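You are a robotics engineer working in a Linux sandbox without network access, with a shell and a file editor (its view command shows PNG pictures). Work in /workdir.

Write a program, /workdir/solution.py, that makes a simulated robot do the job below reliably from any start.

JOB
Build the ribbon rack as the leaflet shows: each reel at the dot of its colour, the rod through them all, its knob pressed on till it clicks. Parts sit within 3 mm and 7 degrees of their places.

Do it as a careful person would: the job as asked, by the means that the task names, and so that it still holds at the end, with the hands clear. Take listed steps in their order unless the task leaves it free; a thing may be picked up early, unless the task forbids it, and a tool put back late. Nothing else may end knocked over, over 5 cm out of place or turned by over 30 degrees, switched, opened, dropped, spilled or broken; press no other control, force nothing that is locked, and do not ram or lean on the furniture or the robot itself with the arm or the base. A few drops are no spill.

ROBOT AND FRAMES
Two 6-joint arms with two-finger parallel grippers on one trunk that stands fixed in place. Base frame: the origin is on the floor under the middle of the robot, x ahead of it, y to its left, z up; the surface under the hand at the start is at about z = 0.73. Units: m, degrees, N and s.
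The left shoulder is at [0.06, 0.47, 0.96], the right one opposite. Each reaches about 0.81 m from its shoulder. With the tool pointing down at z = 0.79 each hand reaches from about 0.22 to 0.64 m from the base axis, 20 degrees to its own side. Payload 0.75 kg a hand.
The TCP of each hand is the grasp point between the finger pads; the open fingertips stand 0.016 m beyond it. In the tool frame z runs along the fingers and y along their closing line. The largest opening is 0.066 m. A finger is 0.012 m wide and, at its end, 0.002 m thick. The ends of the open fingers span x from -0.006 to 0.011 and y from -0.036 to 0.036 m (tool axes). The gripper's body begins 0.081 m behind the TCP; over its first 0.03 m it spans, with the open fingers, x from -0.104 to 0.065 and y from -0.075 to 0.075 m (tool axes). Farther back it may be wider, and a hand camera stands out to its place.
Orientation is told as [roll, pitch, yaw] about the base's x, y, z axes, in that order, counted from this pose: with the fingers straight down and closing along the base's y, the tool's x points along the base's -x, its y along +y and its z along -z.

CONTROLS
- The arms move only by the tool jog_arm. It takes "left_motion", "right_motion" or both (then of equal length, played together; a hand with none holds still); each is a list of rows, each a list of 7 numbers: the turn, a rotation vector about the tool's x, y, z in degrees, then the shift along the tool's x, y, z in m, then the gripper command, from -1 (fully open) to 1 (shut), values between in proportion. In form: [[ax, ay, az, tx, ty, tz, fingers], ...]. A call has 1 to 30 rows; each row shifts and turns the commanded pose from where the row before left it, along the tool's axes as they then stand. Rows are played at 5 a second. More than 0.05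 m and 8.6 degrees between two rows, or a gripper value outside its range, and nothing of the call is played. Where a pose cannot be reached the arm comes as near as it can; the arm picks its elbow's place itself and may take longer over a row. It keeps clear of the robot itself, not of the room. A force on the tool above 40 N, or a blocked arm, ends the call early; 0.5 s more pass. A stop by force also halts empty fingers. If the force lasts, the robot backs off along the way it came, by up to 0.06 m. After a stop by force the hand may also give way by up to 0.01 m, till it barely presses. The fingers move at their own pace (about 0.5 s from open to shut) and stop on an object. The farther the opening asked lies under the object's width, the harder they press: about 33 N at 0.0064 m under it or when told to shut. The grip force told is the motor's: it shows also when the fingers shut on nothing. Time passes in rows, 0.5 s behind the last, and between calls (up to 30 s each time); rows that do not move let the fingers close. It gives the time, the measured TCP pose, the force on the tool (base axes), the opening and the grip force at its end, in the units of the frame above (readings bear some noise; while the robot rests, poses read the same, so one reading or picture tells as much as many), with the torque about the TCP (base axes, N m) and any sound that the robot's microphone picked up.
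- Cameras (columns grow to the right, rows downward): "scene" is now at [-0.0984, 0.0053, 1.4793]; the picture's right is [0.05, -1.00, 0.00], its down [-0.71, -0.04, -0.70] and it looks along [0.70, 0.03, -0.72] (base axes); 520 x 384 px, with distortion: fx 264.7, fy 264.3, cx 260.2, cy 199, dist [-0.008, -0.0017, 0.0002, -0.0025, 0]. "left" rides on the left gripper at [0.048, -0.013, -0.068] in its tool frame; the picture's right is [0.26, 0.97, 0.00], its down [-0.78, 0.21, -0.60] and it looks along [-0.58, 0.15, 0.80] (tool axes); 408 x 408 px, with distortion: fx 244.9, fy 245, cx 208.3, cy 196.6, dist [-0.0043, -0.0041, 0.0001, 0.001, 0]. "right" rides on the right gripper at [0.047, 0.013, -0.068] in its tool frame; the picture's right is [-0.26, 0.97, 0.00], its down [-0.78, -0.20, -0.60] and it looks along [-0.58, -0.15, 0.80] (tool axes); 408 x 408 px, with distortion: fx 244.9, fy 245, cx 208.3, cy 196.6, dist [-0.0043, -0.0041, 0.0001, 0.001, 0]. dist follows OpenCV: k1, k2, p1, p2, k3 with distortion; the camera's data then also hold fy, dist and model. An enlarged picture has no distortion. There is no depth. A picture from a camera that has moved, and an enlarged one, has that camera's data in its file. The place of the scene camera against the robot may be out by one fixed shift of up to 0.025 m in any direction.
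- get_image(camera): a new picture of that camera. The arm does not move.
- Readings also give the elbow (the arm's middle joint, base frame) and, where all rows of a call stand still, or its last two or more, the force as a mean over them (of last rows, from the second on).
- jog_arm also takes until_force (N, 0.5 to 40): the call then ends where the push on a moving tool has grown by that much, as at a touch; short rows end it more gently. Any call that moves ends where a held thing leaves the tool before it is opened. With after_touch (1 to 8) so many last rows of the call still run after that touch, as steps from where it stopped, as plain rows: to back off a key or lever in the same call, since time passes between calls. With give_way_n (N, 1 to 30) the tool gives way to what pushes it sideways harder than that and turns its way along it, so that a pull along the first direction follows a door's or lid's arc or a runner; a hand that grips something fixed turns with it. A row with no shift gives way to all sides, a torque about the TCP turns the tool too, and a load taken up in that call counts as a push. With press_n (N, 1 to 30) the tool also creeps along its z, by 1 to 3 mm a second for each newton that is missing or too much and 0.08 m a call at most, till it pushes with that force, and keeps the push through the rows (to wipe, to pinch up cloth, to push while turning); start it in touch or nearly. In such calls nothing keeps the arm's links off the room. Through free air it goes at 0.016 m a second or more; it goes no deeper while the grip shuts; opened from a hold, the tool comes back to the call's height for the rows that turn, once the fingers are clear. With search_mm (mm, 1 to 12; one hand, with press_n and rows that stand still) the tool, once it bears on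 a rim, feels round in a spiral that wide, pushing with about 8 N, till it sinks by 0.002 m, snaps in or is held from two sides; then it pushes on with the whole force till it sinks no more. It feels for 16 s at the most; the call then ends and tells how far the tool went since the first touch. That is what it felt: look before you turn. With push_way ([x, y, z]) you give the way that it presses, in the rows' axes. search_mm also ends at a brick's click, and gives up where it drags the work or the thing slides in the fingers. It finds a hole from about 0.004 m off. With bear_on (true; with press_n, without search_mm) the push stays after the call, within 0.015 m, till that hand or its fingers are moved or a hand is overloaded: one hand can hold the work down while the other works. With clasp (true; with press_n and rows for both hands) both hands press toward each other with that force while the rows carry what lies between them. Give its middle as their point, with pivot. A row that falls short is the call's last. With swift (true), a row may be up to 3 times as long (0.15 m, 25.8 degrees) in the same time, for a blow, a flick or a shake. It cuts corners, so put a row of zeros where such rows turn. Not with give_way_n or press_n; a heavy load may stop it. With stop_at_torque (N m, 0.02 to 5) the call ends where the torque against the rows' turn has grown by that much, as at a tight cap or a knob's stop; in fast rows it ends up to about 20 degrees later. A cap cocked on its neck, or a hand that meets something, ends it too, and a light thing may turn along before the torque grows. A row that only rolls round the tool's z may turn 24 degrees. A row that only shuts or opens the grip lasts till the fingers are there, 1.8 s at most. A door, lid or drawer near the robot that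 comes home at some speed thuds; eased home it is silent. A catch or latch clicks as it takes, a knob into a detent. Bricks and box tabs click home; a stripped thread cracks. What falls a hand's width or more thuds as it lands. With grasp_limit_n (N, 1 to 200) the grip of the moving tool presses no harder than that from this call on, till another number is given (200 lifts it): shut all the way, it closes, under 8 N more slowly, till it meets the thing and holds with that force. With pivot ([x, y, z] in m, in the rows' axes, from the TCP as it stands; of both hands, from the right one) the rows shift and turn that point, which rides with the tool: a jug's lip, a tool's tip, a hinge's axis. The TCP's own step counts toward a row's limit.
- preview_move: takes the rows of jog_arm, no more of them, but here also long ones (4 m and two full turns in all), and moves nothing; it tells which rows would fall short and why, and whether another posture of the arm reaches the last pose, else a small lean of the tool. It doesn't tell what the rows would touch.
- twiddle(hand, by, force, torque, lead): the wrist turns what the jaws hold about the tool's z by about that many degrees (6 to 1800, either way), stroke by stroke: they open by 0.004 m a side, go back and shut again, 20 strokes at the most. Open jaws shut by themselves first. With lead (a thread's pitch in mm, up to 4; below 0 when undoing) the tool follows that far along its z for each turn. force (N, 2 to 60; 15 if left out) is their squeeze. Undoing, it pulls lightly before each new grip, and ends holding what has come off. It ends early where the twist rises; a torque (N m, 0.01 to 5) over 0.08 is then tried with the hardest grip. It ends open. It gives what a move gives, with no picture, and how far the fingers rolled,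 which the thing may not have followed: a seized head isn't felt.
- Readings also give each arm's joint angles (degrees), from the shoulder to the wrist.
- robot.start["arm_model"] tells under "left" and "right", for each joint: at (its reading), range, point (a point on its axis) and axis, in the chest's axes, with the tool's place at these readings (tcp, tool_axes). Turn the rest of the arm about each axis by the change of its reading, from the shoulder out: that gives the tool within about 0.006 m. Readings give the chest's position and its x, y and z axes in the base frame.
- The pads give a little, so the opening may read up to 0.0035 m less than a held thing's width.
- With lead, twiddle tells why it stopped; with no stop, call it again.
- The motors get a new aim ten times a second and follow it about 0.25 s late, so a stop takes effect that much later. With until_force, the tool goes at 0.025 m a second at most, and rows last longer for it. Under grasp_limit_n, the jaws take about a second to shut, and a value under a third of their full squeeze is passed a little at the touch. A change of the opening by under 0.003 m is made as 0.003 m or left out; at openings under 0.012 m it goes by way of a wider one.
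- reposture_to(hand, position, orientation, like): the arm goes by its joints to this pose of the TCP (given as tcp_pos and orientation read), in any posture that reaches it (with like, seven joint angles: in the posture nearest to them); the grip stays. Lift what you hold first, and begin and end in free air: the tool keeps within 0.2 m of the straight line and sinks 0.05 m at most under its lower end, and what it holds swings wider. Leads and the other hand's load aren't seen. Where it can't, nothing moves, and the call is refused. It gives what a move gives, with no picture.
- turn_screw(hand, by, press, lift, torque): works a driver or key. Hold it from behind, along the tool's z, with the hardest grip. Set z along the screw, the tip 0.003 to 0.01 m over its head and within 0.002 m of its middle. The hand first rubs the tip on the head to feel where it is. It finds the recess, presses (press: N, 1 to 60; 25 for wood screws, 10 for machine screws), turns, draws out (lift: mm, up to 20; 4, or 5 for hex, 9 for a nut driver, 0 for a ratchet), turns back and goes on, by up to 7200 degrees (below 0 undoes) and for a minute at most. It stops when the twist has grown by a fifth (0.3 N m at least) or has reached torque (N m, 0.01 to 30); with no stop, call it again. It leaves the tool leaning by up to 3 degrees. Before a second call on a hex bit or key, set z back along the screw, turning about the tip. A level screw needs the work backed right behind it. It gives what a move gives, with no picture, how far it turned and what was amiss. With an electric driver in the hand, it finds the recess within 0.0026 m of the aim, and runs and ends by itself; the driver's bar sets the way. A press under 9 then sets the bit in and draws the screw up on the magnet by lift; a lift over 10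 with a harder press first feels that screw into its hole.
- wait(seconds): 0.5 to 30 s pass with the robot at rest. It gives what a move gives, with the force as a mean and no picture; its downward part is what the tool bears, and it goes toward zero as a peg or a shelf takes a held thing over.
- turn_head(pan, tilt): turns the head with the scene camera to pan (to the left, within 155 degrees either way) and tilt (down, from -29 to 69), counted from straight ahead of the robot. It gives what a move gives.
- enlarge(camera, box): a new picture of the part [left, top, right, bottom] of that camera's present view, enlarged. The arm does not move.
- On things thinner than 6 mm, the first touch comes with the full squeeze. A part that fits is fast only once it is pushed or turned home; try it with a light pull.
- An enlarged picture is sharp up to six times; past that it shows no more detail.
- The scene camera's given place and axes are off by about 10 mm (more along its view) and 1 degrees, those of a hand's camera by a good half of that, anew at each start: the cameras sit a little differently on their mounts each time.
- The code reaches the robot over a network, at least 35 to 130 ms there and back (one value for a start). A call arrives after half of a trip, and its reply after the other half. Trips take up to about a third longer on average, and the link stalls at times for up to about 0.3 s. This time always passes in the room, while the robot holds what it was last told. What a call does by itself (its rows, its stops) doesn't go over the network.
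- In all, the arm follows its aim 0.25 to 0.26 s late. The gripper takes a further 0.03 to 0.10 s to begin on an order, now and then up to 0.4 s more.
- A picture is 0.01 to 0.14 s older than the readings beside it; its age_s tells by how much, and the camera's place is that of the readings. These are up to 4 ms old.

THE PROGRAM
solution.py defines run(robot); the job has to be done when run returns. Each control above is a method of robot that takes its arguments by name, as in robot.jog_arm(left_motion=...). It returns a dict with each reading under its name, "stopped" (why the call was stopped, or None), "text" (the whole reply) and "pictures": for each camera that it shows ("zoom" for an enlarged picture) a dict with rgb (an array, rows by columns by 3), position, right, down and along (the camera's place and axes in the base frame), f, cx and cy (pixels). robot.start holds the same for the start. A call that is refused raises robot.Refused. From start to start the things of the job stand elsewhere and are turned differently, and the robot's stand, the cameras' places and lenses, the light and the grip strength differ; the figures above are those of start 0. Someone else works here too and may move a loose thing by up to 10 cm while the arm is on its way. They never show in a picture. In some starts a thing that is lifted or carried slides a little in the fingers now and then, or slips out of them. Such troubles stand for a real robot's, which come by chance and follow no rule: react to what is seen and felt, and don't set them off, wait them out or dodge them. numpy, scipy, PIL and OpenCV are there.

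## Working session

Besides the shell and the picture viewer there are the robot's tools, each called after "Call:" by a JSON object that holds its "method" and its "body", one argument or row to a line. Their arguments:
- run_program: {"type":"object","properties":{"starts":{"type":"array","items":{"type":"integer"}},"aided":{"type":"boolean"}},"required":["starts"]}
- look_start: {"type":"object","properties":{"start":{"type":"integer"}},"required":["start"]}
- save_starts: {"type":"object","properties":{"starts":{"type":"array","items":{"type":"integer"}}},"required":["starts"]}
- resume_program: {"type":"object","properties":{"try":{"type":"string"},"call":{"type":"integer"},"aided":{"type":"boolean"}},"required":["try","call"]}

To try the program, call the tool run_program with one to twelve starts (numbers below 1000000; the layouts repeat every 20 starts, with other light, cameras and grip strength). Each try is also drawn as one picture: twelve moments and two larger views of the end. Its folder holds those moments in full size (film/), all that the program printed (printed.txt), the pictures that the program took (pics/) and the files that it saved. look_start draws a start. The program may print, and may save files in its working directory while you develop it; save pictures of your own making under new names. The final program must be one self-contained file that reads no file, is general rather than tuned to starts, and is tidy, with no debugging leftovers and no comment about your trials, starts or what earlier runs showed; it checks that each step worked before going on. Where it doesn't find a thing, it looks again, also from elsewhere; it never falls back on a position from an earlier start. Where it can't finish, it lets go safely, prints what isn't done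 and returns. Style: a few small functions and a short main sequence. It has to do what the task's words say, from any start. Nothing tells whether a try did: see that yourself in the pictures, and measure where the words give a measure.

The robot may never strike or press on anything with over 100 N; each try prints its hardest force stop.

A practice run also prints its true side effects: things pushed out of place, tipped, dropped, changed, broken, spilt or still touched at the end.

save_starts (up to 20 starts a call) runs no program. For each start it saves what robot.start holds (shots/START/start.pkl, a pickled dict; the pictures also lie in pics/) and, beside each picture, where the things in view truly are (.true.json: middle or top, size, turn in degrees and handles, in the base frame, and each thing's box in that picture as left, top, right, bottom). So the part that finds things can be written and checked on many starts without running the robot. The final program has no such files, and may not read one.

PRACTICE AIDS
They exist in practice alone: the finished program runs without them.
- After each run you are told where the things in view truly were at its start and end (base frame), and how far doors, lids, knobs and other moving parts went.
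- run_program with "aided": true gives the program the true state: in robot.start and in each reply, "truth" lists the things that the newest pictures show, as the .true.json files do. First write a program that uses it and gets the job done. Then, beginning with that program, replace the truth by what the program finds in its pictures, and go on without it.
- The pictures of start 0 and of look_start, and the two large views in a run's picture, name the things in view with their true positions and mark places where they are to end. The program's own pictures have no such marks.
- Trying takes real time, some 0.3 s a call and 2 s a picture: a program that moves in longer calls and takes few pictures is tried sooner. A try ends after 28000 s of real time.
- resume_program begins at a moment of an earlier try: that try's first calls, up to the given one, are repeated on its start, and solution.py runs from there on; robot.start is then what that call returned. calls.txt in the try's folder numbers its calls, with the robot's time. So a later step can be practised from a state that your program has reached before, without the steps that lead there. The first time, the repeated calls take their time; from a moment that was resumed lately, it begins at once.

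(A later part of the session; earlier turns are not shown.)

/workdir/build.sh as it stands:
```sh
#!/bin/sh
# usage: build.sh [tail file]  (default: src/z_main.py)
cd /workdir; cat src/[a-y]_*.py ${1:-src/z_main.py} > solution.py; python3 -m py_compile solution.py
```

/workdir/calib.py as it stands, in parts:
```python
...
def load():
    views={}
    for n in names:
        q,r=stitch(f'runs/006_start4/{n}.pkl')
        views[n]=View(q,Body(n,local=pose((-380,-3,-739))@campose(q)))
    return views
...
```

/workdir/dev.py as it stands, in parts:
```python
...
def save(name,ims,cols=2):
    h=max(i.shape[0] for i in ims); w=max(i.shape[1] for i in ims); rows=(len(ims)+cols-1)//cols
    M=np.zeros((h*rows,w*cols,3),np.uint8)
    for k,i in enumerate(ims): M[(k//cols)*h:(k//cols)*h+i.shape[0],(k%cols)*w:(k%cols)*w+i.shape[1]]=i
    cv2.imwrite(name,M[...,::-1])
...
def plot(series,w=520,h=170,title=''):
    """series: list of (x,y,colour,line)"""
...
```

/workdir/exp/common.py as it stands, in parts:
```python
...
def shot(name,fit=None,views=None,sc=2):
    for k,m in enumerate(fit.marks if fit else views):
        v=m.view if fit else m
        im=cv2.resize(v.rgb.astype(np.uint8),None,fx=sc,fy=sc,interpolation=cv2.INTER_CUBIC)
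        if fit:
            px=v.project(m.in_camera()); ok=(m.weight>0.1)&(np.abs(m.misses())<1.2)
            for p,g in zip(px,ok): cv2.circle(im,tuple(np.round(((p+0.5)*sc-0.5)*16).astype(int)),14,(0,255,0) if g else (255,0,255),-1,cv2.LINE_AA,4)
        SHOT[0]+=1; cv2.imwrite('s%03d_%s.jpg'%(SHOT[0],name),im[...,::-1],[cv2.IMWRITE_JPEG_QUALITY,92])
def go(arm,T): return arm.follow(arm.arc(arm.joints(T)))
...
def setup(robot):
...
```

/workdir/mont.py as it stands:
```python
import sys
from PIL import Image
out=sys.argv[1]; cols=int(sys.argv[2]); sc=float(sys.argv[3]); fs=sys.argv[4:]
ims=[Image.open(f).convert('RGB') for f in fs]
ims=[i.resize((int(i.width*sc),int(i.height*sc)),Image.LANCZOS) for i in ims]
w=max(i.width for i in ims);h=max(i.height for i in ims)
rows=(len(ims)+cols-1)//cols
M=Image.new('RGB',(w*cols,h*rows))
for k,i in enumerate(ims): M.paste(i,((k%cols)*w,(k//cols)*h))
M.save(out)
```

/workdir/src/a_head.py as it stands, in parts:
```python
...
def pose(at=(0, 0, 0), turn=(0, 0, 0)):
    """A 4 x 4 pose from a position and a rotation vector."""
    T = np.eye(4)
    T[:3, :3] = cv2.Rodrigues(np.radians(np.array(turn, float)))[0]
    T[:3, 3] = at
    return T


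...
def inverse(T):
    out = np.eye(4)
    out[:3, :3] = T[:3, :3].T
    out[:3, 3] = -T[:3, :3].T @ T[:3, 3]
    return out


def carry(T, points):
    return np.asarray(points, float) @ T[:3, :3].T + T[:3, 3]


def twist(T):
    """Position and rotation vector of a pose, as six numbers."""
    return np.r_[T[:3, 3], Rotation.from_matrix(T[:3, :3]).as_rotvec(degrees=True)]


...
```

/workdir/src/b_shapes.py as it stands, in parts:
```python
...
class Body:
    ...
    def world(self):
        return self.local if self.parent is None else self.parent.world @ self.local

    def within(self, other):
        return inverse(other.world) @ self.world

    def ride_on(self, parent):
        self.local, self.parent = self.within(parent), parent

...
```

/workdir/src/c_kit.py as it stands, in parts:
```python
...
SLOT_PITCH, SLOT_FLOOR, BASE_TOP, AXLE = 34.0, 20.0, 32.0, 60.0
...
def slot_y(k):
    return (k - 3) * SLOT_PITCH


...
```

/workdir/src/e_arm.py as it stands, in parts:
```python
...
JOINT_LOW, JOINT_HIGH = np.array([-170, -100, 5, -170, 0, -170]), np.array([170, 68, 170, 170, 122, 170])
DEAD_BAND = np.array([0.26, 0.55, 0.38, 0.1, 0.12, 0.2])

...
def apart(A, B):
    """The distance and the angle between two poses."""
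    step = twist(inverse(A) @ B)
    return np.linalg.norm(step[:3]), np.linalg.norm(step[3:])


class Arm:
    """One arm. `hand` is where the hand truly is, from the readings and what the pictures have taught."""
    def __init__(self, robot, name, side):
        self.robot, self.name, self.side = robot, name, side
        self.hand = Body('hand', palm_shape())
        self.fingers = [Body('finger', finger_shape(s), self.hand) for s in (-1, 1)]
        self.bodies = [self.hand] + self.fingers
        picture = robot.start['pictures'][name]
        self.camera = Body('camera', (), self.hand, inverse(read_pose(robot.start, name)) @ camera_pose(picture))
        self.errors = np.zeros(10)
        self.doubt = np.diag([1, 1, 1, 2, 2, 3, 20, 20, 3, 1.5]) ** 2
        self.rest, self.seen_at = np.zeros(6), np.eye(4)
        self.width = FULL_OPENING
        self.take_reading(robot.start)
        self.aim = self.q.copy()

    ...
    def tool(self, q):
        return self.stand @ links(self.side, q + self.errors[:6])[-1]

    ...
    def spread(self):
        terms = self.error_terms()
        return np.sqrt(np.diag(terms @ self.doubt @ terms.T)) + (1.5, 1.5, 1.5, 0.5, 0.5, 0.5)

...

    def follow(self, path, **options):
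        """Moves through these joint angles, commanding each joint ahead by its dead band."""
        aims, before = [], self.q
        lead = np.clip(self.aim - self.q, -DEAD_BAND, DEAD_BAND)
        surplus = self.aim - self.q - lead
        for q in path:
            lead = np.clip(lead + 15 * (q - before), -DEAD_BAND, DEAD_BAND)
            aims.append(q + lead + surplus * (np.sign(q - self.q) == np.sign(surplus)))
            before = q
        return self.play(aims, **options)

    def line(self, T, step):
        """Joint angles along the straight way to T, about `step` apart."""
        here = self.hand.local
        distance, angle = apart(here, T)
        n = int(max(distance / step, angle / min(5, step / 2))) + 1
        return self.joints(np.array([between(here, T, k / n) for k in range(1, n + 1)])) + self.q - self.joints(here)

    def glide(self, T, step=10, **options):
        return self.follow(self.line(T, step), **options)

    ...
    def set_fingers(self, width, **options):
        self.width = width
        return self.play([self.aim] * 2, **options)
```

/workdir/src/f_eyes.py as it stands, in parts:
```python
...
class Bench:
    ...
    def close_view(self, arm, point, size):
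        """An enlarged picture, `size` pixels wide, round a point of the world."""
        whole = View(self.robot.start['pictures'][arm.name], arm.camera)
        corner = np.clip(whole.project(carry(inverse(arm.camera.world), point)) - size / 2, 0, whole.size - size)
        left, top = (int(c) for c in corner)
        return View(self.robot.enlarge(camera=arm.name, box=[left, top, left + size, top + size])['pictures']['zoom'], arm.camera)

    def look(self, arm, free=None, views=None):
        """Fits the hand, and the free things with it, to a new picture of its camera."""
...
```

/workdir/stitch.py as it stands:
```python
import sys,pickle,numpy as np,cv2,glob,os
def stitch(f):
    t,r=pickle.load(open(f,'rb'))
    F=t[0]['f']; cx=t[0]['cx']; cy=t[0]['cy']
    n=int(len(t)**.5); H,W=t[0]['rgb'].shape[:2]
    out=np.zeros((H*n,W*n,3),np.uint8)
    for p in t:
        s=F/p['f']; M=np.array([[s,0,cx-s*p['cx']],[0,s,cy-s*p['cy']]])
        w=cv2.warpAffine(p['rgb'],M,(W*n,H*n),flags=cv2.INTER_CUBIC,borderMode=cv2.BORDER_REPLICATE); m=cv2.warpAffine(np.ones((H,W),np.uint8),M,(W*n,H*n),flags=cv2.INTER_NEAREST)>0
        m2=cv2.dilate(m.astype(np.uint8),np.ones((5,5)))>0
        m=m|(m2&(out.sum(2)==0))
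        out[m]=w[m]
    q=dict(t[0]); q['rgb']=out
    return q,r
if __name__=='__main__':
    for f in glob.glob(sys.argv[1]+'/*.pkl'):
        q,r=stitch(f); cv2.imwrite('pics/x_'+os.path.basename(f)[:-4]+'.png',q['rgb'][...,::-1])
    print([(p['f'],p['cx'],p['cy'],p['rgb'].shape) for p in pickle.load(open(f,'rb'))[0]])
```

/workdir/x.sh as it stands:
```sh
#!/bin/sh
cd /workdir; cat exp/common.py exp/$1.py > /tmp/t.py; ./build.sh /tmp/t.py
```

View /workdir/pics/m1.png

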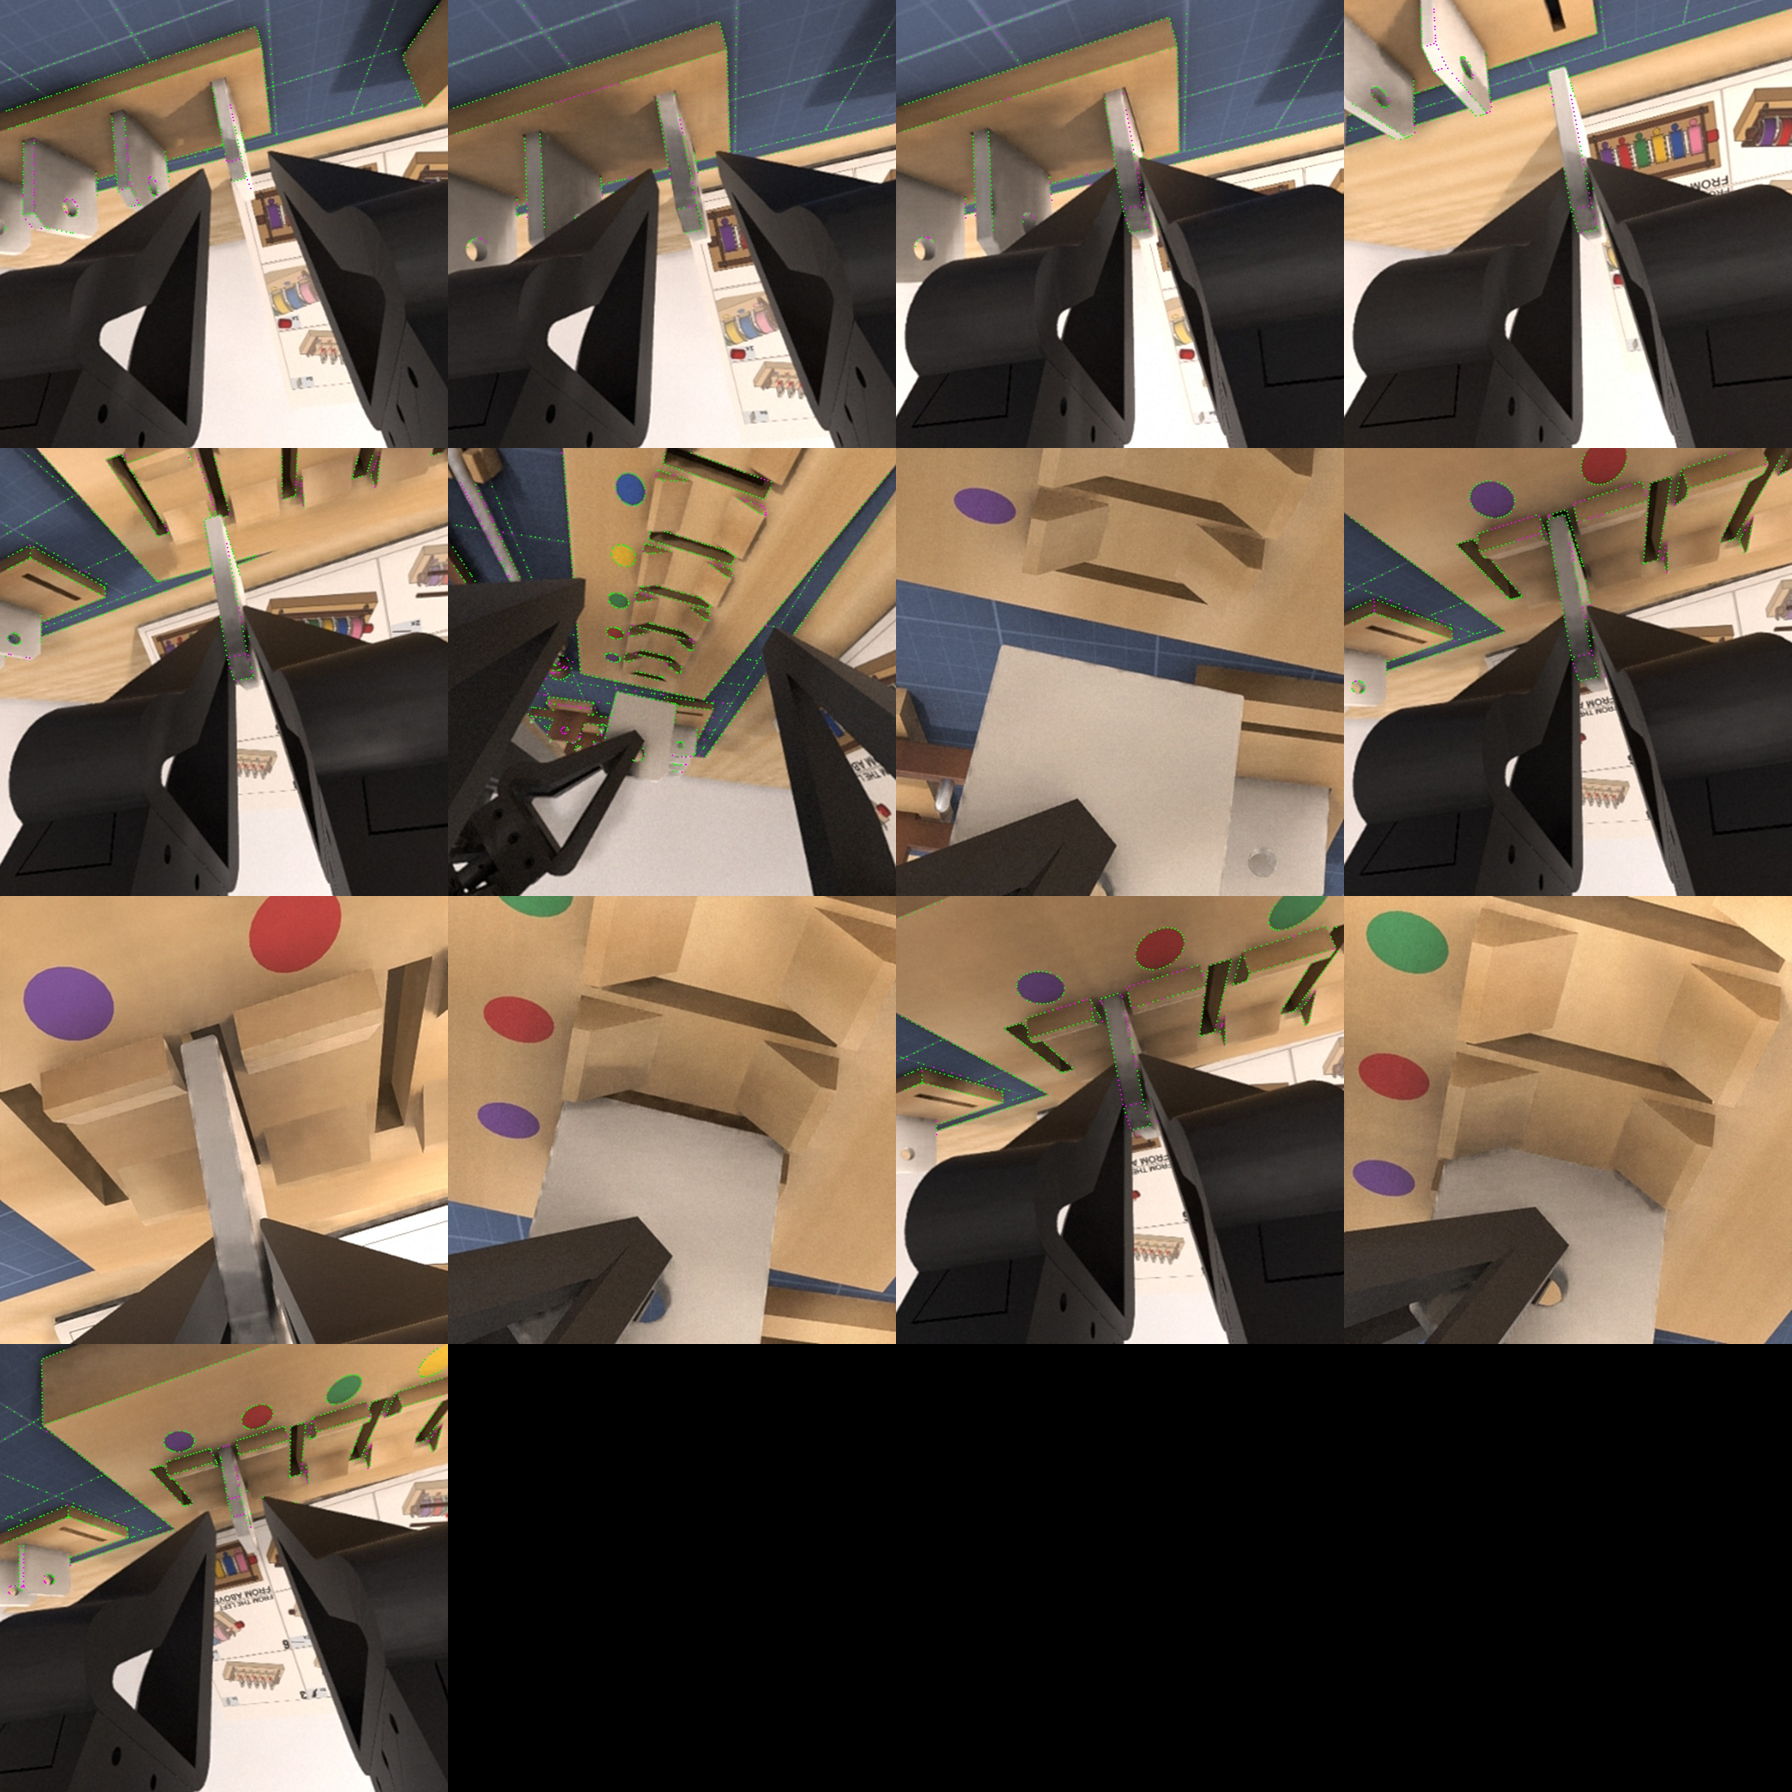

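```bash
cd /workdir && python3 - <<'E'
s=open('src/e_arm.py').read()
a=s.index('    def follow('); b=s.index('    def line(')
s=s[:a]+'''    def follow(self, path, touching=False, **options):
        """Moves through these joint angles, commanding each joint ahead by its dead band."""
        aims, start, before = [], self.q, self.q
        lead = first = np.clip(self.aim - self.q, -self.band, self.band)
        for q in path:
            lead = np.clip(lead + 25 * (q - before), -self.band, self.band)
            aims.append(q + lead)
            before = q
        reply = self.play(aims, **options)
        if not touching:
            self.note_lag(first, lead, self.q - start)
        return reply

    def note_lag(self, first, lead, went):
        """Learns the dead bands from how far the joints lag after a move through free air."""
        way = np.sign(lead) * (np.abs(lead) > 0.99 * self.band)
        extra = np.clip((self.aim - self.q) * way - self.band, -0.4, 0.4) * np.abs(way)
        turned_back = (first * way < -0.9 * self.band) & (np.abs(went) < 1.5)
        self.band = np.clip(self.band + 0.3 * extra * turned_back, 0.5 * DEAD_BAND, 2 * DEAD_BAND)
        self.aim = self.aim - way * extra * np.where(turned_back, 0.7, 1)

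    def settle(self, T, near=0.4, tries=6):
        """Steps to T till the readings agree with it; returns the distance left."""
        for _ in range(tries):
            if max(np.array(apart(self.hand.local, T)) * (1, 1.5)) < near:
                break
            self.glide(T, 6)
        return apart(self.hand.local, T)[0]

'''+s[b:]
s=s.replace("self.aim = self.q.copy()","self.aim, self.band = self.q.copy(), DEAD_BAND")
s=s.replace("DEAD_BAND = np.array([0.26, 0.55, 0.38, 0.1, 0.12, 0.2])","DEAD_BAND = np.array([0.26, 0.65, 0.38, 0.1, 0.12, 0.2])")
open('src/e_arm.py','w').write(s)
E
cat >> exp/common.py <<'E'
LOG=[]
_play=Arm.play
def play(self,aims,**o):
    a,q=self.aim.copy(),self.q.copy(); r=_play(self,aims,**o); LOG.append((self.name,a,q,self.aim.copy(),self.q.copy(),self.band.copy(),len(aims),o,self.force)); return r
Arm.play=play
def grab(b,R,d,G,w=24):
    R.width=w
    go(R,d.world@G@pose((0,0,-40))); b.look(R); R.settle(d.world@G@pose((0,0,-30)),1); b.look(R,{d:[1,1,0,0,0,1]})
    R.glide(d.world@G,8); R.settle(d.world@G,0.6); R.set_fingers(0); b.look(R); d.ride_on(R.hand)
    R.glide(pose((0,0,20))@R.hand.local,4); R.glide(pose((0,0,60))@R.hand.local,10)
E
cat > exp/e3.py <<'E'
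def run(robot):
    b=setup(robot); kit=b.kit; R,L=b.right,b.left
    d=kit.dividers[0]; G=tool((-9,0,42),0,40); grab(b,R,d,G)
    slot=lambda h,x=0,y=0,a=0:kit.base.world@pose((x,slot_y(1)+y,BASE_TOP+h),(0,0,a))@inverse(d.local)
    go(R,slot(30)); b.look(R,{kit.base:[3,3,0,0,0,2]})
    eye=kit.base.world@pose((0,slot_y(1),40))
    go(L,eye@tool((-10,100,70),-90,15)); b.look(L)
    def both(tag=None):
        vs=[b.close_view(R,d.world@(0,0,15,1)[:4] if 0 else carry(d.world,(0,0,15)),230),b.close_view(L,carry(d.world,(0,0,15)),200)]
        f=b.look(R,{L.hand:L.spread(),d:[.5,.3,.5,.3,.7,.3],kit.base:[.5,.5,0,0,0,.3]},vs)
        if tag: shot(tag,f)
        return twist(d.within(kit.base))-(0,slot_y(1),BASE_TOP,0,0,0)
    R.settle(slot(9)); print(both('two'),twist(R.hand.within(d)@inverse(G)))
    for x,y,a in ((0,0,0),(0,0.6,0),(0,-0.6,0),(0.7,0,0),(-0.7,0,0),(0,1.2,0),(0,-1.2,0),(1.4,0,0),(-1.4,0,0),(0,0,2),(1.5,-2,0),(-2,1.5,-1)):
        n=len(LOG); R.settle(slot(2,x,y,a),0.3,8); n=len(LOG)-n; e=both()
        r=R.glide(slot(-7,x,y,a),1.5,touching=True); e2=both()
        print((x,y,a),n,e,'->',e2,R.force)
        if e2[2]>-2:
            down=R.hand.local[:3,:3].T@-Z
            r=R.play([R.aim],press_n=10,search_mm=4,push_way=[float(v) for v in down]); print('   search',r['text'].split('\n')[0][:300],'|',r['stopped'],both(),R.force,R.aim-R.q)
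            R.aim=R.q.copy()
        R.glide(pose((0,0,16))@R.hand.local,3); print('   up',R.aim-R.q,both(),twist(kit.base.local))
    print(r['text'])
    R.settle(slot(2)); R.glide(slot(-14),2,touching=True); R.set_fingers(20); R.glide(R.hand.local@pose((0,0,-50)))
    pickle.dump(LOG,open('log.pkl','wb'))
E
./x.sh e3
```

```text
(no output)
```

Call:
{"method": "run_program", "body": {
  "starts": [4]
}}

```text
start 4: the program ran to its end; ended at 220 s after 237 calls; force stops 0; side effects: none; picture: runs/011_start4/film.png
truly, at the start (base frame, m): ribbon rack base middle [0.443, 0.025, 0.759], turned -99.0 degrees; rack end middle [0.31, -0.247, 0.766], turned -90.0 degrees; rack end middle [0.31, -0.337, 0.766], turned -90.0 degrees; rack divider middle [0.475, -0.198, 0.766], turned -90.0 degrees; rack divider middle [0.475, -0.246, 0.766], turned -90.0 degrees; rack divider middle [0.475, -0.294, 0.766], turned -90.0 degrees; rack divider middle [0.475, -0.342, 0.766], turned -90.0 degrees; rack divider middle [0.474, -0.39, 0.766], turned -90.0 degrees; ribbon reel middle [0.342, 0.308, 0.767], turned 0.0 degrees; ribbon reel middle [0.467, 0.233, 0.767], turned 0.0 degrees; ribbon reel middle [0.343, 0.383, 0.767], turned 0.0 degrees; ribbon reel middle [0.467, 0.383, 0.767], turned 0.0 degrees; ribbon reel middle [0.342, 0.233, 0.767], turned 0.0 degrees; ribbon reel middle [0.467, 0.308, 0.767], turned 0.0 degrees; reel rod middle [0.33, 0.002, 0.755], turned 180.0 degrees; guide rail middle [0.283, 0.003, 0.75], turned -90.0 degrees
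truly, at the end (base frame, m): ribbon rack base middle [0.443, 0.025, 0.759], turned -99.0 degrees; rack end middle [0.31, -0.247, 0.766], turned -90.0 degrees; rack end middle [0.31, -0.337, 0.766], turned -90.0 degrees; rack divider middle [0.44, -0.067, 0.779], turned -9.0 degrees; rack divider middle [0.475, -0.245, 0.766], turned -90.0 degrees; rack divider middle [0.475, -0.293, 0.766], turned -90.0 degrees; rack divider middle [0.475, -0.341, 0.766], turned -90.0 degrees; rack divider middle [0.474, -0.389, 0.766], turned -90.0 degrees; ribbon reel middle [0.342, 0.308, 0.767], turned 0.0 degrees; ribbon reel middle [0.467, 0.233, 0.767], turned 0.0 degrees; ribbon reel middle [0.343, 0.383, 0.767], turned 0.0 degrees; ribbon reel middle [0.468, 0.383, 0.767], turned 0.0 degrees; ribbon reel middle [0.342, 0.233, 0.767], turned 0.0 degrees; ribbon reel middle [0.467, 0.308, 0.767], turned 0.0 degrees; reel rod middle [0.33, 0.002, 0.755], turned 180.0 degrees; guide rail middle [0.283, 0.004, 0.75], turned -90.0 degrees
1.82  0.   -0.   -0.   -9.11]
(1.4, 0, 0) 8 [ 0.88  0.13  0.36 -0.07  0.25  0.46] -> [ 1.59  0.67 -5.65  0.27  0.27 -0.18] [-2.7 -3.9  5.6]
   up [ 0.41 -0.91 -0.38 -0.03  0.23 -0.17] [ 0.03  0.75  7.7   0.12  0.61 -0.27] [62.19 21.98  0.   -0.   -0.   -9.13]
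(-1.4, 0, 0) 8 [-0.76  0.55  1.84  0.12 -0.16  0.01] -> [-3.21  0.05 -6.35  0.   -0.39  0.12] [-0.7  0.3  3.5]
   up [ 0.09 -0.82 -0.43  0.06  0.19 -0.36] [-3.37  1.08  9.82  0.3  -0.58  0.02] [62.11 21.96  0.   -0.   -0.   -9.12]
(0, 0, 2) 8 [-0.65  0.36  2.85 -0.05 -0.34  2.31] -> [ 3.24  0.66 -2.05  0.31 -0.88  1.45] [-2.5 -3.2  4.1]
   up [-0.11 -0.84 -0.47  0.06  0.14 -0.23] [ 4.25  0.12 14.56  0.28 -0.77  1.04] [62.24 21.87  0.   -0.   -0.   -9.11]
(1.5, -2, 0) 8 [-2.46 -0.07  0.12  0.38 -0.05 -0.13] -> [ 0.19  0.49 -3.25  0.55  0.    0.23] [-3.9 -2.2  4.5]
   up [-0.39 -0.94 -0.42  0.    0.24 -0.28] [ 2.65 -2.23 11.23  0.36  0.56 -0.74] [62.2  21.79  0.   -0.   -0.   -9.12]
(-2, 1.5, -1) 8 [-2.25  2.54  3.23  0.11 -0.41 -1.04] -> [ 2.93  2.64  0.7   0.05 -0.89 -0.08] [-1.4  0.5 12.6]
   search t: 205.9 | stopped in row 1 (right hand): it sank and bears again, or is held from two sides; the commanded pose is now the measured one [-0.44  0.65 -5.22 -0.42 -5.54  0.09] [-0.6 -1.   4.5] [-2.31  0.83 -1.57  7.47 -0.73 -6.19]
   up [ 0.02 -1.12 -0.44 -0.09  0.11 -0.19] [-1.9   0.03  9.78 -0.53 -4.96 -0.22] [62.11 21.78  0.   -0.   -0.   -9.09]
t: 205.9
left_tcp_pos: [0.4446, 0.0593, 0.8427]
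left_orientation: [0.5, -13.3, -98.1]
left_wrist_force: [-0.4, 0.7, 0.8]
left_mean force: [0.06, 0.11, -0.07]
left_ft_torque: [-0.04, -0.04, 0.02]
left_opening: 0.0659
left_finger_force: 0.1
left_joint angles: [43.2, 43.8, 0.0, 65.3, 11.8, 63.3, -59.5]
left_elbow: [0.2429, 0.299, 1.135]
right_tcp_pos: [0.419, -0.0349, 0.8053]
right_orientation: [-3.9, -42.9, -3.2]
right_wrist_force: [-0.6, -1.0, 4.5]
right_mean force: [0.05, 0.45, 9.16]
right_ft_torque: [-0.05, -0.16, -0.09]
right_opening: 0.0047
right_finger_force: 32.6
right_joint angles: [63.8, 47.2, 0.0, 77.1, -53.0, 54.6, 100.3]
right_elbow: [0.175, -0.2362, 1.1199]
right joints allow a turn about the tool's z of: [70.0, -270.0]
the right tool went since the first touch: [-0.0066, -0.0007, -0.0071]
chest position: [-0.0002, 0.0001, 0.96]
chest axes: [[1.0, 0.0, 0.0001], [0.0, 1.0, 0.0], [-0.0001, 0.0, 1.0]]
head pan, tilt: [-2.3, 44.4]
stopped in row 1 (right hand): it sank and bears again, or is held from two sides; the commanded pose is now the measured one
```

```bash
cd /workdir && sed -n 7,28p runs/011_start4/printed.txt | cut -c1-220; cat > t10.py <<'E'
from dev import *
L=[l for l in pickle.load(open(sys.argv[1]+'/log.pkl','rb')) if l[0]=='right']
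for l in L[int(sys.argv[2]):int(sys.argv[3])]: print(l[6],'da',(l[3]-l[1])[:5],'dq',(l[4]-l[2])[:5],'lag',(l[3]-l[4])[:5],'band',l[5][:3])
E
python3 t10.py runs/011_start4 12 50
```

```text
[ 1.5  -0.23  8.97  0.4  -0.9   0.48] [-0.97 -0.11  0.22 -0.1   0.91 -0.33]
(0, 0, 0) 8 [-0.61  0.85  1.74  0.01  0.33 -0.07] -> [-0.47 -0.06 -5.22 -0.19 -0.39  0.72] [0.5 0.6 0.8]
   up [ 0.31 -0.79 -0.49  0.2   0.06 -0.1 ] [ 0.55 -0.37 10.15  0.26 -0.42  0.43] [62.14 21.97  0.   -0.   -0.   -9.14]
(0, 0.6, 0) 8 [ 1.6   0.47  1.65 -0.05 -0.32  0.32] -> [ 2.38  1.39 -0.66 -0.05 -0.4  -0.27] [ -5.3 -10.9   9.8]
   search t: 71.5 | stopped in row 1 (right hand): it sank and bears again, or is held from two sides; the commanded pose is now the measured one [ -5.73   0.4  -10.26  -0.24   0.42   0.48] [-0.9 -0.7  3. ] [-0.26  1.04 
   up [ 0.19 -0.91 -0.47  0.05  0.08 -0.19] [-5.39 -1.02  3.84 -0.22  0.3  -0.06] [62.09 21.95  0.   -0.   -0.   -9.12]
(0, -0.6, 0) 8 [ 0.73 -0.98  2.07 -0.2  -0.23 -0.14] -> [-0.53 -0.43 -6.25  0.22  0.    0.14] [1.  1.2 0.7]
   up [-0.25 -0.87 -0.43  0.2   0.13 -0.25] [-0.21 -0.47 11.65  0.41 -0.06 -0.02] [62.16 22.03  0.   -0.   -0.   -9.13]
(0.7, 0, 0) 4 [ 0.75 -0.06  2.36 -0.05 -0.22 -0.05] -> [ 0.58  0.23 -6.25 -0.1  -0.06  0.07] [-0.5  0.7  1.4]
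   up [-0.02 -0.93 -0.32 -0.    0.02 -0.1 ] [ 1.9  -0.86  8.19 -0.2  -0.   -0.38] [62.2  22.08  0.   -0.   -0.   -9.13]
(-0.7, 0, 0) 8 [-2.56 -0.12  0.83 -0.08 -0.08  0.14] -> [ 0.62  0.05 -6.37  0.24 -0.19 -0.21] [-0.3 -1.3  0.8]
   up [ 0.09 -0.87 -0.29  0.19  0.1  -0.38] [ 2.39 -1.19  9.82  0.3  -0.   -0.5 ] [62.22 22.06  0.   -0.   -0.   -9.13]
(0, 1.2, 0) 8 [ 0.55  1.61  3.29  0.06 -0.15 -0.08] -> [ 3.95  2.08  2.91  0.18 -0.82  0.52] [-2.4 -3.4 14.2]
   search t: 123.7 | stopped in row 1 (right hand): it sank and bears again, or is held from two sides; the commanded pose is now the measured one [-4.5   0.34 -7.74 -0.99 -1.32  0.09] [-0.9 -1.3  3.5] [-1.22  0.7  -0.24
   up [ 0.3  -0.99 -0.37 -0.8   0.16  0.34] [-5.51 -0.91  3.99 -1.06 -0.2  -0.16] [62.15 21.98  0.   -0.   -0.   -9.12]
(0, -1.2, 0) 8 [-0.6  -0.2   1.81  0.33  0.04  0.38] -> [ 2.56 -0.28 -5.42  0.31 -0.14  0.  ] [-2.1 -1.2  2.2]
   up [ 0.22 -0.94 -0.43  0.08  0.12 -0.21] [ 7.37 -3.99 11.38 -0.03 -0.42 -0.93] [62.19 21.82  0.   -0.   -0.   -9.11]
(1.4, 0, 0) 8 [ 0.88  0.13  0.36 -0.07  0.25  0.46] -> [ 1.59  0.67 -5.65  0.27  0.27 -0.18] [-2.7 -3.9  5.6]
   up [ 0.41 -0.91 -0.38 -0.03  0.23 -0.17] [ 0.03  0.75  7.7   0.12  0.61 -0.27] [62.19 21.98  0.   -0.   -0.   -9.13]
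(-1.4, 0, 0) 8 [-0.76  0.55  1.84  0.12 -0.16  0.01] -> [-3.21  0.05 -6.35  0.   -0.39  0.12] [-0.7  0.3  3.5]
   up [ 0.09 -0.82 -0.43  0.06  0.19 -0.36] [-3.37  1.08  9.82  0.3  -0.58  0.02] [62.11 21.96  0.   -0.   -0.   -9.12]
(0, 0, 2) 8 [-0.65  0.36  2.85 -0.05 -0.34  2.31] -> [ 3.24  0.66 -2.05  0.31 -0.88  1.45] [-2.5 -3.2  4.1]
1 da [ 0.05 -1.58  0.03  0.44 -0.43] dq [ 0.03 -0.1   0.22  0.13 -0.48] lag [ 0.26 -0.8   0.32  0.15 -0.21] band [0.24 0.68 0.5 ]
1 da [ 0.02 -0.12 -1.19 -0.32  0.07] dq [-0.03 -0.17  0.03  0.31  0.09] lag [ 0.29 -0.67 -0.72 -0.47 -0.22] band [0.24 0.72 0.5 ]
1 da [ 0.05  1.15 -0.22 -0.02 -0.07] dq [ 0.02  0.02 -0.35  0.04 -0.05] lag [ 0.26  0.41 -0.44 -0.53 -0.25] band [0.24 0.72 0.57]
1 da [ 0.03  0.33  1.26 -0.36 -0.03] dq [-0.01 -0.02  0.04 -0.13  0.02] lag [ 0.28  0.76  0.65 -0.39 -0.27] band [0.24 0.72 0.57]
1 da [ 0.04  0.04  0.09 -0.23 -0.06] dq [-0.07  0.04  0.19 -0.4  -0.22] lag [ 0.34  0.72  0.49  0.01 -0.04] band [0.24 0.72 0.59]
2 da [-0.55  1.06 -2.23  1.5   0.83] dq [-0.11  0.73 -1.2   0.65  0.61] lag [-0.2   1.05 -0.43  0.69  0.01] band [0.24 0.72 0.59]
1 da [ 0.49  0.33  1.25  0.31 -0.5 ] dq [ 0.21  0.61  0.01  0.59 -0.09] lag [ 0.05  0.44  0.69  0.14 -0.26] band [0.23 0.72 0.55]
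1 da [-0.53 -1.71  0.15 -0.46 -0.11] dq [-0.04 -0.04  0.14 -0.08 -0.07] lag [-0.31 -0.95  0.59 -0.18 -0.22] band [0.18 0.72 0.59]
1 da [-0.13 -0.23  0.01  0.41 -0.04] dq [-0.02 -0.29  0.06  0.35 -0.13] lag [-0.33 -0.73  0.53 -0.14 -0.1 ] band [0.22 0.79 0.59]
1 da [-0.11  1.48 -1.24 -0.52  0.45] dq [-0.16  0.03 -0.53 -0.18  0.55] lag [-0.17  0.67 -0.12 -0.25 -0.28] band [0.22 0.79 0.59]
1 da [ 0.48  0.15  1.33 -0.15 -0.52] dq [ 0.01  0.    0.61 -0.38 -0.64] lag [0.25 0.82 0.32 0.09 0.12] band [0.22 0.79 0.47]
1 da [ 0.03  0.03 -1.08  0.51  0.3 ] dq [ 0.1   0.04 -0.06 -0.06  0.24] lag [ 0.16  0.77 -0.55  0.44  0.  ] band [0.23 0.79 0.47]
1 da [-0.51 -0.34 -0.08  0.27 -0.16] dq [-0.06  0.1  -0.41  0.77  0.15] lag [-0.23  0.34 -0.16 -0.27 -0.27] band [0.23 0.79 0.49]
6 da [ 0.48  1.29  1.43 -1.39 -0.85] dq [ 0.14  0.21  1.1  -1.75 -1.21] lag [ 0.11  1.42 -0.16  0.5   0.29] band [0.23 0.79 0.49]
6 da [ 0.   -3.93 -0.47  0.67  1.03] dq [-0.2  -1.54  0.02  1.3   0.93] lag [ 0.31 -0.97 -0.65 -0.14  0.39] band [0.23 0.79 0.49]
2 da [-0.08  2.87 -0.98  0.43  0.2 ] dq [-0.01  0.81 -0.51 -0.12  0.02] lag [ 0.24  1.28 -0.97  0.75  0.24] band [0.23 0.79 0.49]
1 da [ 0.01  0.4  -0.4   0.4   0.18] dq [ 0.03  0.26 -0.37  0.46  0.22] lag [ 0.22  1.14 -0.6   0.29  0.02] band [0.23 0.91 0.49]
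1 da [-0.28  0.23 -0.1   0.09 -0.16] dq [-0.05  0.24 -0.13  0.04 -0.24] lag [-0.    0.9  -0.47  0.26  0.15] band [0.23 0.91 0.49]
1 da [ 0.27 -0.23  0.61  0.06  0.26] dq [-0.01  0.12 -0.13  0.17  0.58] lag [ 0.28  0.55  0.26  0.09 -0.31] band [0.23 0.91 0.49]
1 da [ 0.05 -1.59  0.4  -0.51 -0.49] dq [ 0.02 -0.13  0.34 -0.28 -0.59] lag [ 0.26 -0.91  0.31 -0.03  0.16] band [0.23 0.91 0.49]
1 da [ 0.04 -0.   -1.17  0.47  0.27] dq [ 0.01 -0.02 -0.4   0.52  0.44] lag [ 0.25 -0.89 -0.27 -0.2  -0.17] band [0.23 0.91 0.49]
1 da [ 0.02  0.5   1.07 -0.44 -0.35] dq [-0.   -0.04  0.08 -0.28 -0.15] lag [ 0.25 -0.37  0.56 -0.12 -0.14] band [0.23 0.91 0.43]
1 da [ 0.02  1.34  0.13 -0.07 -0.08] dq [-0.07  0.01  0.31 -0.6  -0.44] lag [0.32 0.96 0.29 0.48 0.28] band [0.23 0.91 0.47]
6 da [ 0.08  0.95 -1.08 -0.01 -0.39] dq [ 0.06  0.65 -0.64 -0.3   0.31] lag [ 0.24  1.21  0.03  0.37 -0.79] band [0.23 0.91 0.47]
1 da [0. 0. 0. 0. 0.] dq [ 0.5   0.17  1.45  0.06 -1.39] lag [-0.26  1.04 -1.42  0.31  0.6 ] band [0.23 0.91 0.47]
6 da [-0.   -2.65 -0.57  1.01  1.35] dq [-0.19 -1.69  0.19  1.18  1.01] lag [ 0.19 -0.97 -0.76 -0.18  0.34] band [0.23 0.91 0.47]
1 da [-0.9   2.25 -0.3  -0.62 -0.72] dq [-0.53  0.43 -0.13 -0.38 -0.92] lag [-0.18  0.92 -0.63 -0.2   0.27] band [0.23 0.91 0.47]
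1 da [ 0.5   0.01 -0.16 -0.14  0.39] dq [ 0.04  0.2  -0.38 -0.11  0.43] lag [ 0.23  0.72 -0.24 -0.13 -0.02] band [0.23 0.91 0.47]
1 da [ 0.   -2.01  1.16 -0.03 -0.2 ] dq [ 0.03 -0.44  0.53 -0.44 -0.1 ] lag [ 0.2  -0.66  0.16  0.31 -0.03] band [0.23 0.91 0.47]
1 da [-0.49  1.92 -1.05  0.59  0.14] dq [ 0.01  0.12 -0.07  0.24  0.15] lag [-0.27  0.96 -0.61  0.25 -0.07] band [0.23 0.84 0.37]
1 da [-0.04  0.12 -0.23  0.16 -0.25] dq [-0.02  0.33 -0.54  0.47 -0.09] lag [-0.26  0.66 -0.14 -0.17 -0.1 ] band [0.24 0.87 0.44]
1 da [-0.02 -1.96  1.19 -0.59 -0.04] dq [ 0.01 -0.37  0.47 -0.32 -0.17] lag [-0.27 -0.72  0.27 -0.13  0.07] band [0.24 0.87 0.44]
1 da [-0.03  1.81 -0.96  0.29  0.28] dq [-0.05  0.01 -0.05 -0.24 -0.04] lag [-0.22  0.97 -0.51  0.39  0.25] band [0.24 0.83 0.39]
1 da [ 0.5   0.15 -0.12  0.24  0.18] dq [-0.01  0.31 -0.4   0.22  0.48] lag [ 0.27  0.71 -0.15  0.23 -0.18] band [0.24 0.87 0.43]
7 da [-0.53  0.83  1.12 -0.74 -1.29] dq [ 0.05  0.64  0.52 -0.57 -1.23] lag [-0.33  1.06  0.16  0.03  0.07] band [0.25 0.87 0.43]
6 da [ 0.08 -3.66 -0.73  1.15  1.35] dq [-0.08 -2.04  0.04  1.2   1.19] lag [-0.17 -0.56 -0.61 -0.02  0.23] band [0.25 0.87 0.43]
2 da [-0.05  3.12 -0.62 -0.67 -0.51] dq [-0.01  1.45 -0.35 -0.59 -0.57] lag [-0.29  0.8  -0.7   0.12  0.19] band [0.25 0.87 0.43]
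1 da [-0.04 -1.77 -0.27  0.53  0.4 ] dq [-0.04 -0.08 -0.35  0.62  0.37] lag [-0.25 -0.85 -0.35 -0.19  0.  ] band [0.25 0.85 0.43]
```

View /workdir/runs/011_start4/film.png

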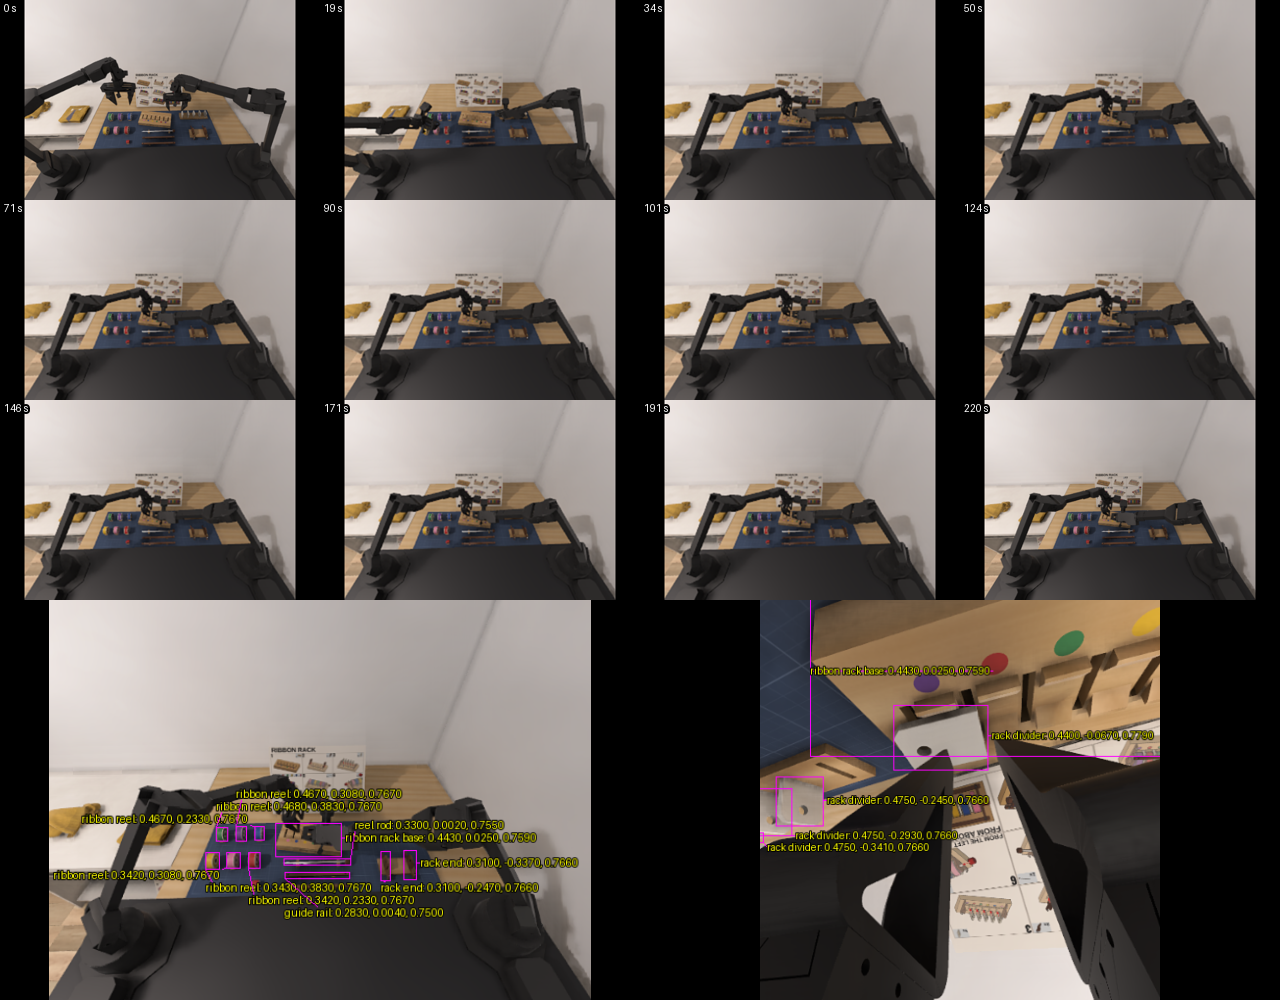

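```bash
cd /workdir && cat > exp/e4.py <<'E'
def run(robot):
    b=setup(robot); kit=b.kit; R,L=b.right,b.left
    d=kit.dividers[0]; G=tool((-9,0,42),0,40); grab(b,R,d,G)
    slot=lambda h,x=0,y=0,a=0:kit.base.world@pose((x,slot_y(1)+y,BASE_TOP+h),(0,0,a))@inverse(d.local)
    go(R,slot(30)); b.look(R,{kit.base:[3,3,0,0,0,2]})
    eye=kit.base.world@pose((0,slot_y(1),40))
    go(L,eye@tool((-10,100,70),-90,15)); b.look(L)
    n0=len(LOG)
    for j in range(6):
        for s,n in ((1,16),(-1,26),(1,10)):
            for k in range(n): R.play([R.aim+s*np.eye(6)[j]*(0.1 if j in (1,2) else 0.06)])
    n1=len(LOG); rng=np.random.default_rng(0); base=R.aim.copy()
    for k in range(14):
        t=base+rng.uniform(-0.7,0.7,6); A=np.array([.45,1.1,.75,.4,.4,.5])
        R.play([t+A*a for a in (1,1,-.9,-.9,.8,.8,-.7,-.7,.6,.6,-.5,-.5,.4,.4,-.25,-.25,0)]); print('dither',R.aim-R.q)
    def both(tag=None):
        vs=[b.close_view(R,carry(d.world,(0,0,15)),230),b.close_view(L,carry(d.world,(0,0,15)),160)]
        f=b.look(R,{L.hand:L.spread(),d:[1,.3,1,.3,2,.3],kit.base:[.5,.5,0,0,0,.3]},vs)
        if tag: shot(tag,f)
        return twist(d.within(kit.base))-(0,slot_y(1),BASE_TOP,0,0,0)
    R.settle(slot(9)); both()
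    for x in (-4,4,0):
        R.settle(slot(3,x),0.5,8); e=both()
        r=R.glide(slot(-7,x),1.5,touching=True); e2=both('x')
        print(x,e,'->',e2,R.force)
        if x: R.glide(pose((0,0,16))@R.hand.local,3)
    pickle.dump((LOG,n0,n1),open('log.pkl','wb'))
E
./x.sh e4
```

```text
(no output)
```

Call:
{"method": "run_program", "body": {
  "starts": [4]
}}

```text
start 4: the program ran to its end; ended at 398 s after 397 calls; force stops 0; side effects: rr divider0 is still touched; picture: runs/012_start4/film.png
truly, at the start (base frame, m): ribbon rack base middle [0.443, 0.025, 0.759], turned -99.0 degrees; rack end middle [0.31, -0.247, 0.766], turned -90.0 degrees; rack end middle [0.31, -0.337, 0.766], turned -90.0 degrees; rack divider middle [0.475, -0.198, 0.766], turned -90.0 degrees; rack divider middle [0.475, -0.246, 0.766], turned -90.0 degrees; rack divider middle [0.475, -0.294, 0.766], turned -90.0 degrees; rack divider middle [0.475, -0.342, 0.766], turned -90.0 degrees; rack divider middle [0.474, -0.39, 0.766], turned -90.0 degrees; ribbon reel middle [0.342, 0.308, 0.767], turned 0.0 degrees; ribbon reel middle [0.467, 0.233, 0.767], turned 0.0 degrees; ribbon reel middle [0.343, 0.383, 0.767], turned 0.0 degrees; ribbon reel middle [0.467, 0.383, 0.767], turned 0.0 degrees; ribbon reel middle [0.342, 0.233, 0.767], turned 0.0 degrees; ribbon reel middle [0.467, 0.308, 0.767], turned 0.0 degrees; reel rod middle [0.33, 0.002, 0.755], turned 180.0 degrees; guide rail middle [0.283, 0.003, 0.75], turned -90.0 degrees
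truly, at the end (base frame, m): ribbon rack base middle [0.443, 0.025, 0.759], turned -99.0 degrees; rack end middle [0.31, -0.247, 0.766], turned -90.0 degrees; rack end middle [0.31, -0.337, 0.766], turned -90.0 degrees; rack divider middle [0.436, -0.042, 0.798], turned -99.0 degrees; rack divider middle [0.475, -0.246, 0.766], turned -90.0 degrees; rack divider middle [0.475, -0.294, 0.766], turned -90.0 degrees; rack divider middle [0.475, -0.342, 0.766], turned -90.0 degrees; rack divider middle [0.474, -0.39, 0.766], turned -90.0 degrees; ribbon reel middle [0.342, 0.308, 0.767], turned 0.0 degrees; ribbon reel middle [0.467, 0.233, 0.767], turned 0.0 degrees; ribbon reel middle [0.343, 0.383, 0.767], turned 0.0 degrees; ribbon reel middle [0.468, 0.383, 0.767], turned 0.0 degrees; ribbon reel middle [0.342, 0.233, 0.767], turned 0.0 degrees; ribbon reel middle [0.467, 0.308, 0.767], turned 0.0 degrees; reel rod middle [0.33, 0.002, 0.755], turned 180.0 degrees; guide rail middle [0.283, 0.003, 0.75], turned -90.0 degrees
calib 0.9401197604790419
calib 0.9030303030303031
left [  0.97 472.  ] [-0.07  0.18  0.02  1.36  0.38 -1.21 20.61 -0.38  0.06 -0.78]
left [  0.93 389.  ] [-0.37 -0.02  0.02  1.67  0.65 -2.29 22.33 -5.57 -1.3  -0.17]
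right [  0.96 722.  ] [-0.55  0.07 -0.04  0.78  0.24  2.26 18.73 -8.12  0.03 -0.44]
right [  0.94 565.  ] [ -0.38   0.04  -0.23   0.84   0.69   2.91  18.53 -12.25  -0.86   0.06]
dither [ 0.54 -0.45  0.48 -0.39 -0.41 -0.14]
dither [ 0.26 -0.32  0.32 -0.44 -0.5  -0.16]
dither [ 0.51 -0.46  0.17 -0.04 -0.22 -0.43]
dither [ 0.38 -0.38  0.26 -0.38 -0.29 -0.09]
dither [ 0.37 -0.09  0.41 -0.13 -0.25 -0.08]
dither [ 0.59 -0.41  0.08  0.01 -0.1  -0.66]
dither [ 0.38 -0.51  0.6  -0.15 -0.1  -0.42]
dither [ 0.44 -0.61  0.4  -0.05 -0.33 -0.54]
dither [ 0.19 -0.2   0.76 -0.3  -0.26 -0.06]
dither [ 0.47 -0.85  0.71 -0.26 -0.32 -0.46]
dither [ 0.54 -0.84  0.88 -0.28 -0.46 -0.34]
dither [ 0.29 -0.26  0.09 -0.2  -0.33 -0.16]
dither [ 0.38 -0.6   0.8  -0.22 -0.57  0.05]
dither [ 0.67 -0.57  0.46 -0.24 -0.51 -0.17]
-4 [-4.23  0.73  2.43  0.27  0.15  0.04] -> [-2.4   1.39 -0.19  0.08  0.09 -0.34] [-2.5 -6.4  6.5]
4 [ 3.55  0.03  3.28 -0.21  0.04  0.12] -> [ 5.94  0.59 -0.45 -0.1  -0.71  0.38] [-2.5 -2.5  7.5]
0 [-0.63  0.    4.14  0.1  -0.21 -0.16] -> [ 3.27  1.17 -0.45  0.19 -0.35 -0.06] [-4.6 -5.1  7. ]
```

```bash
cd /workdir && cat > t10.py <<'E'
from dev import *
L,n0,n1=pickle.load(open('runs/012_start4/log.pkl','rb'))
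L=L[n0:n1]; ims=[]
for j in range(6):
    l=L[52*j:52*j+52]; a=np.array([x[3] for x in l]); q=np.array([x[4] for x in l]); n=np.arange(52)
    ims.append(plot([(n,a[:,j],(0,0,0),1),(n,q[:,j],(0,0,255),0)]+[(n,q[:,k]-q[0,k]+a[0,j],(0,180,0),1) for k in range(6) if k!=j],title='q%d'%j,h=220))
save('pics/m1.png',ims,3)
E
python3 t10.py; python3 mont.py pics/m2.png 4 0.48 runs/012_start4/s00[2356]*.jpg
```

```text
(no output)
```

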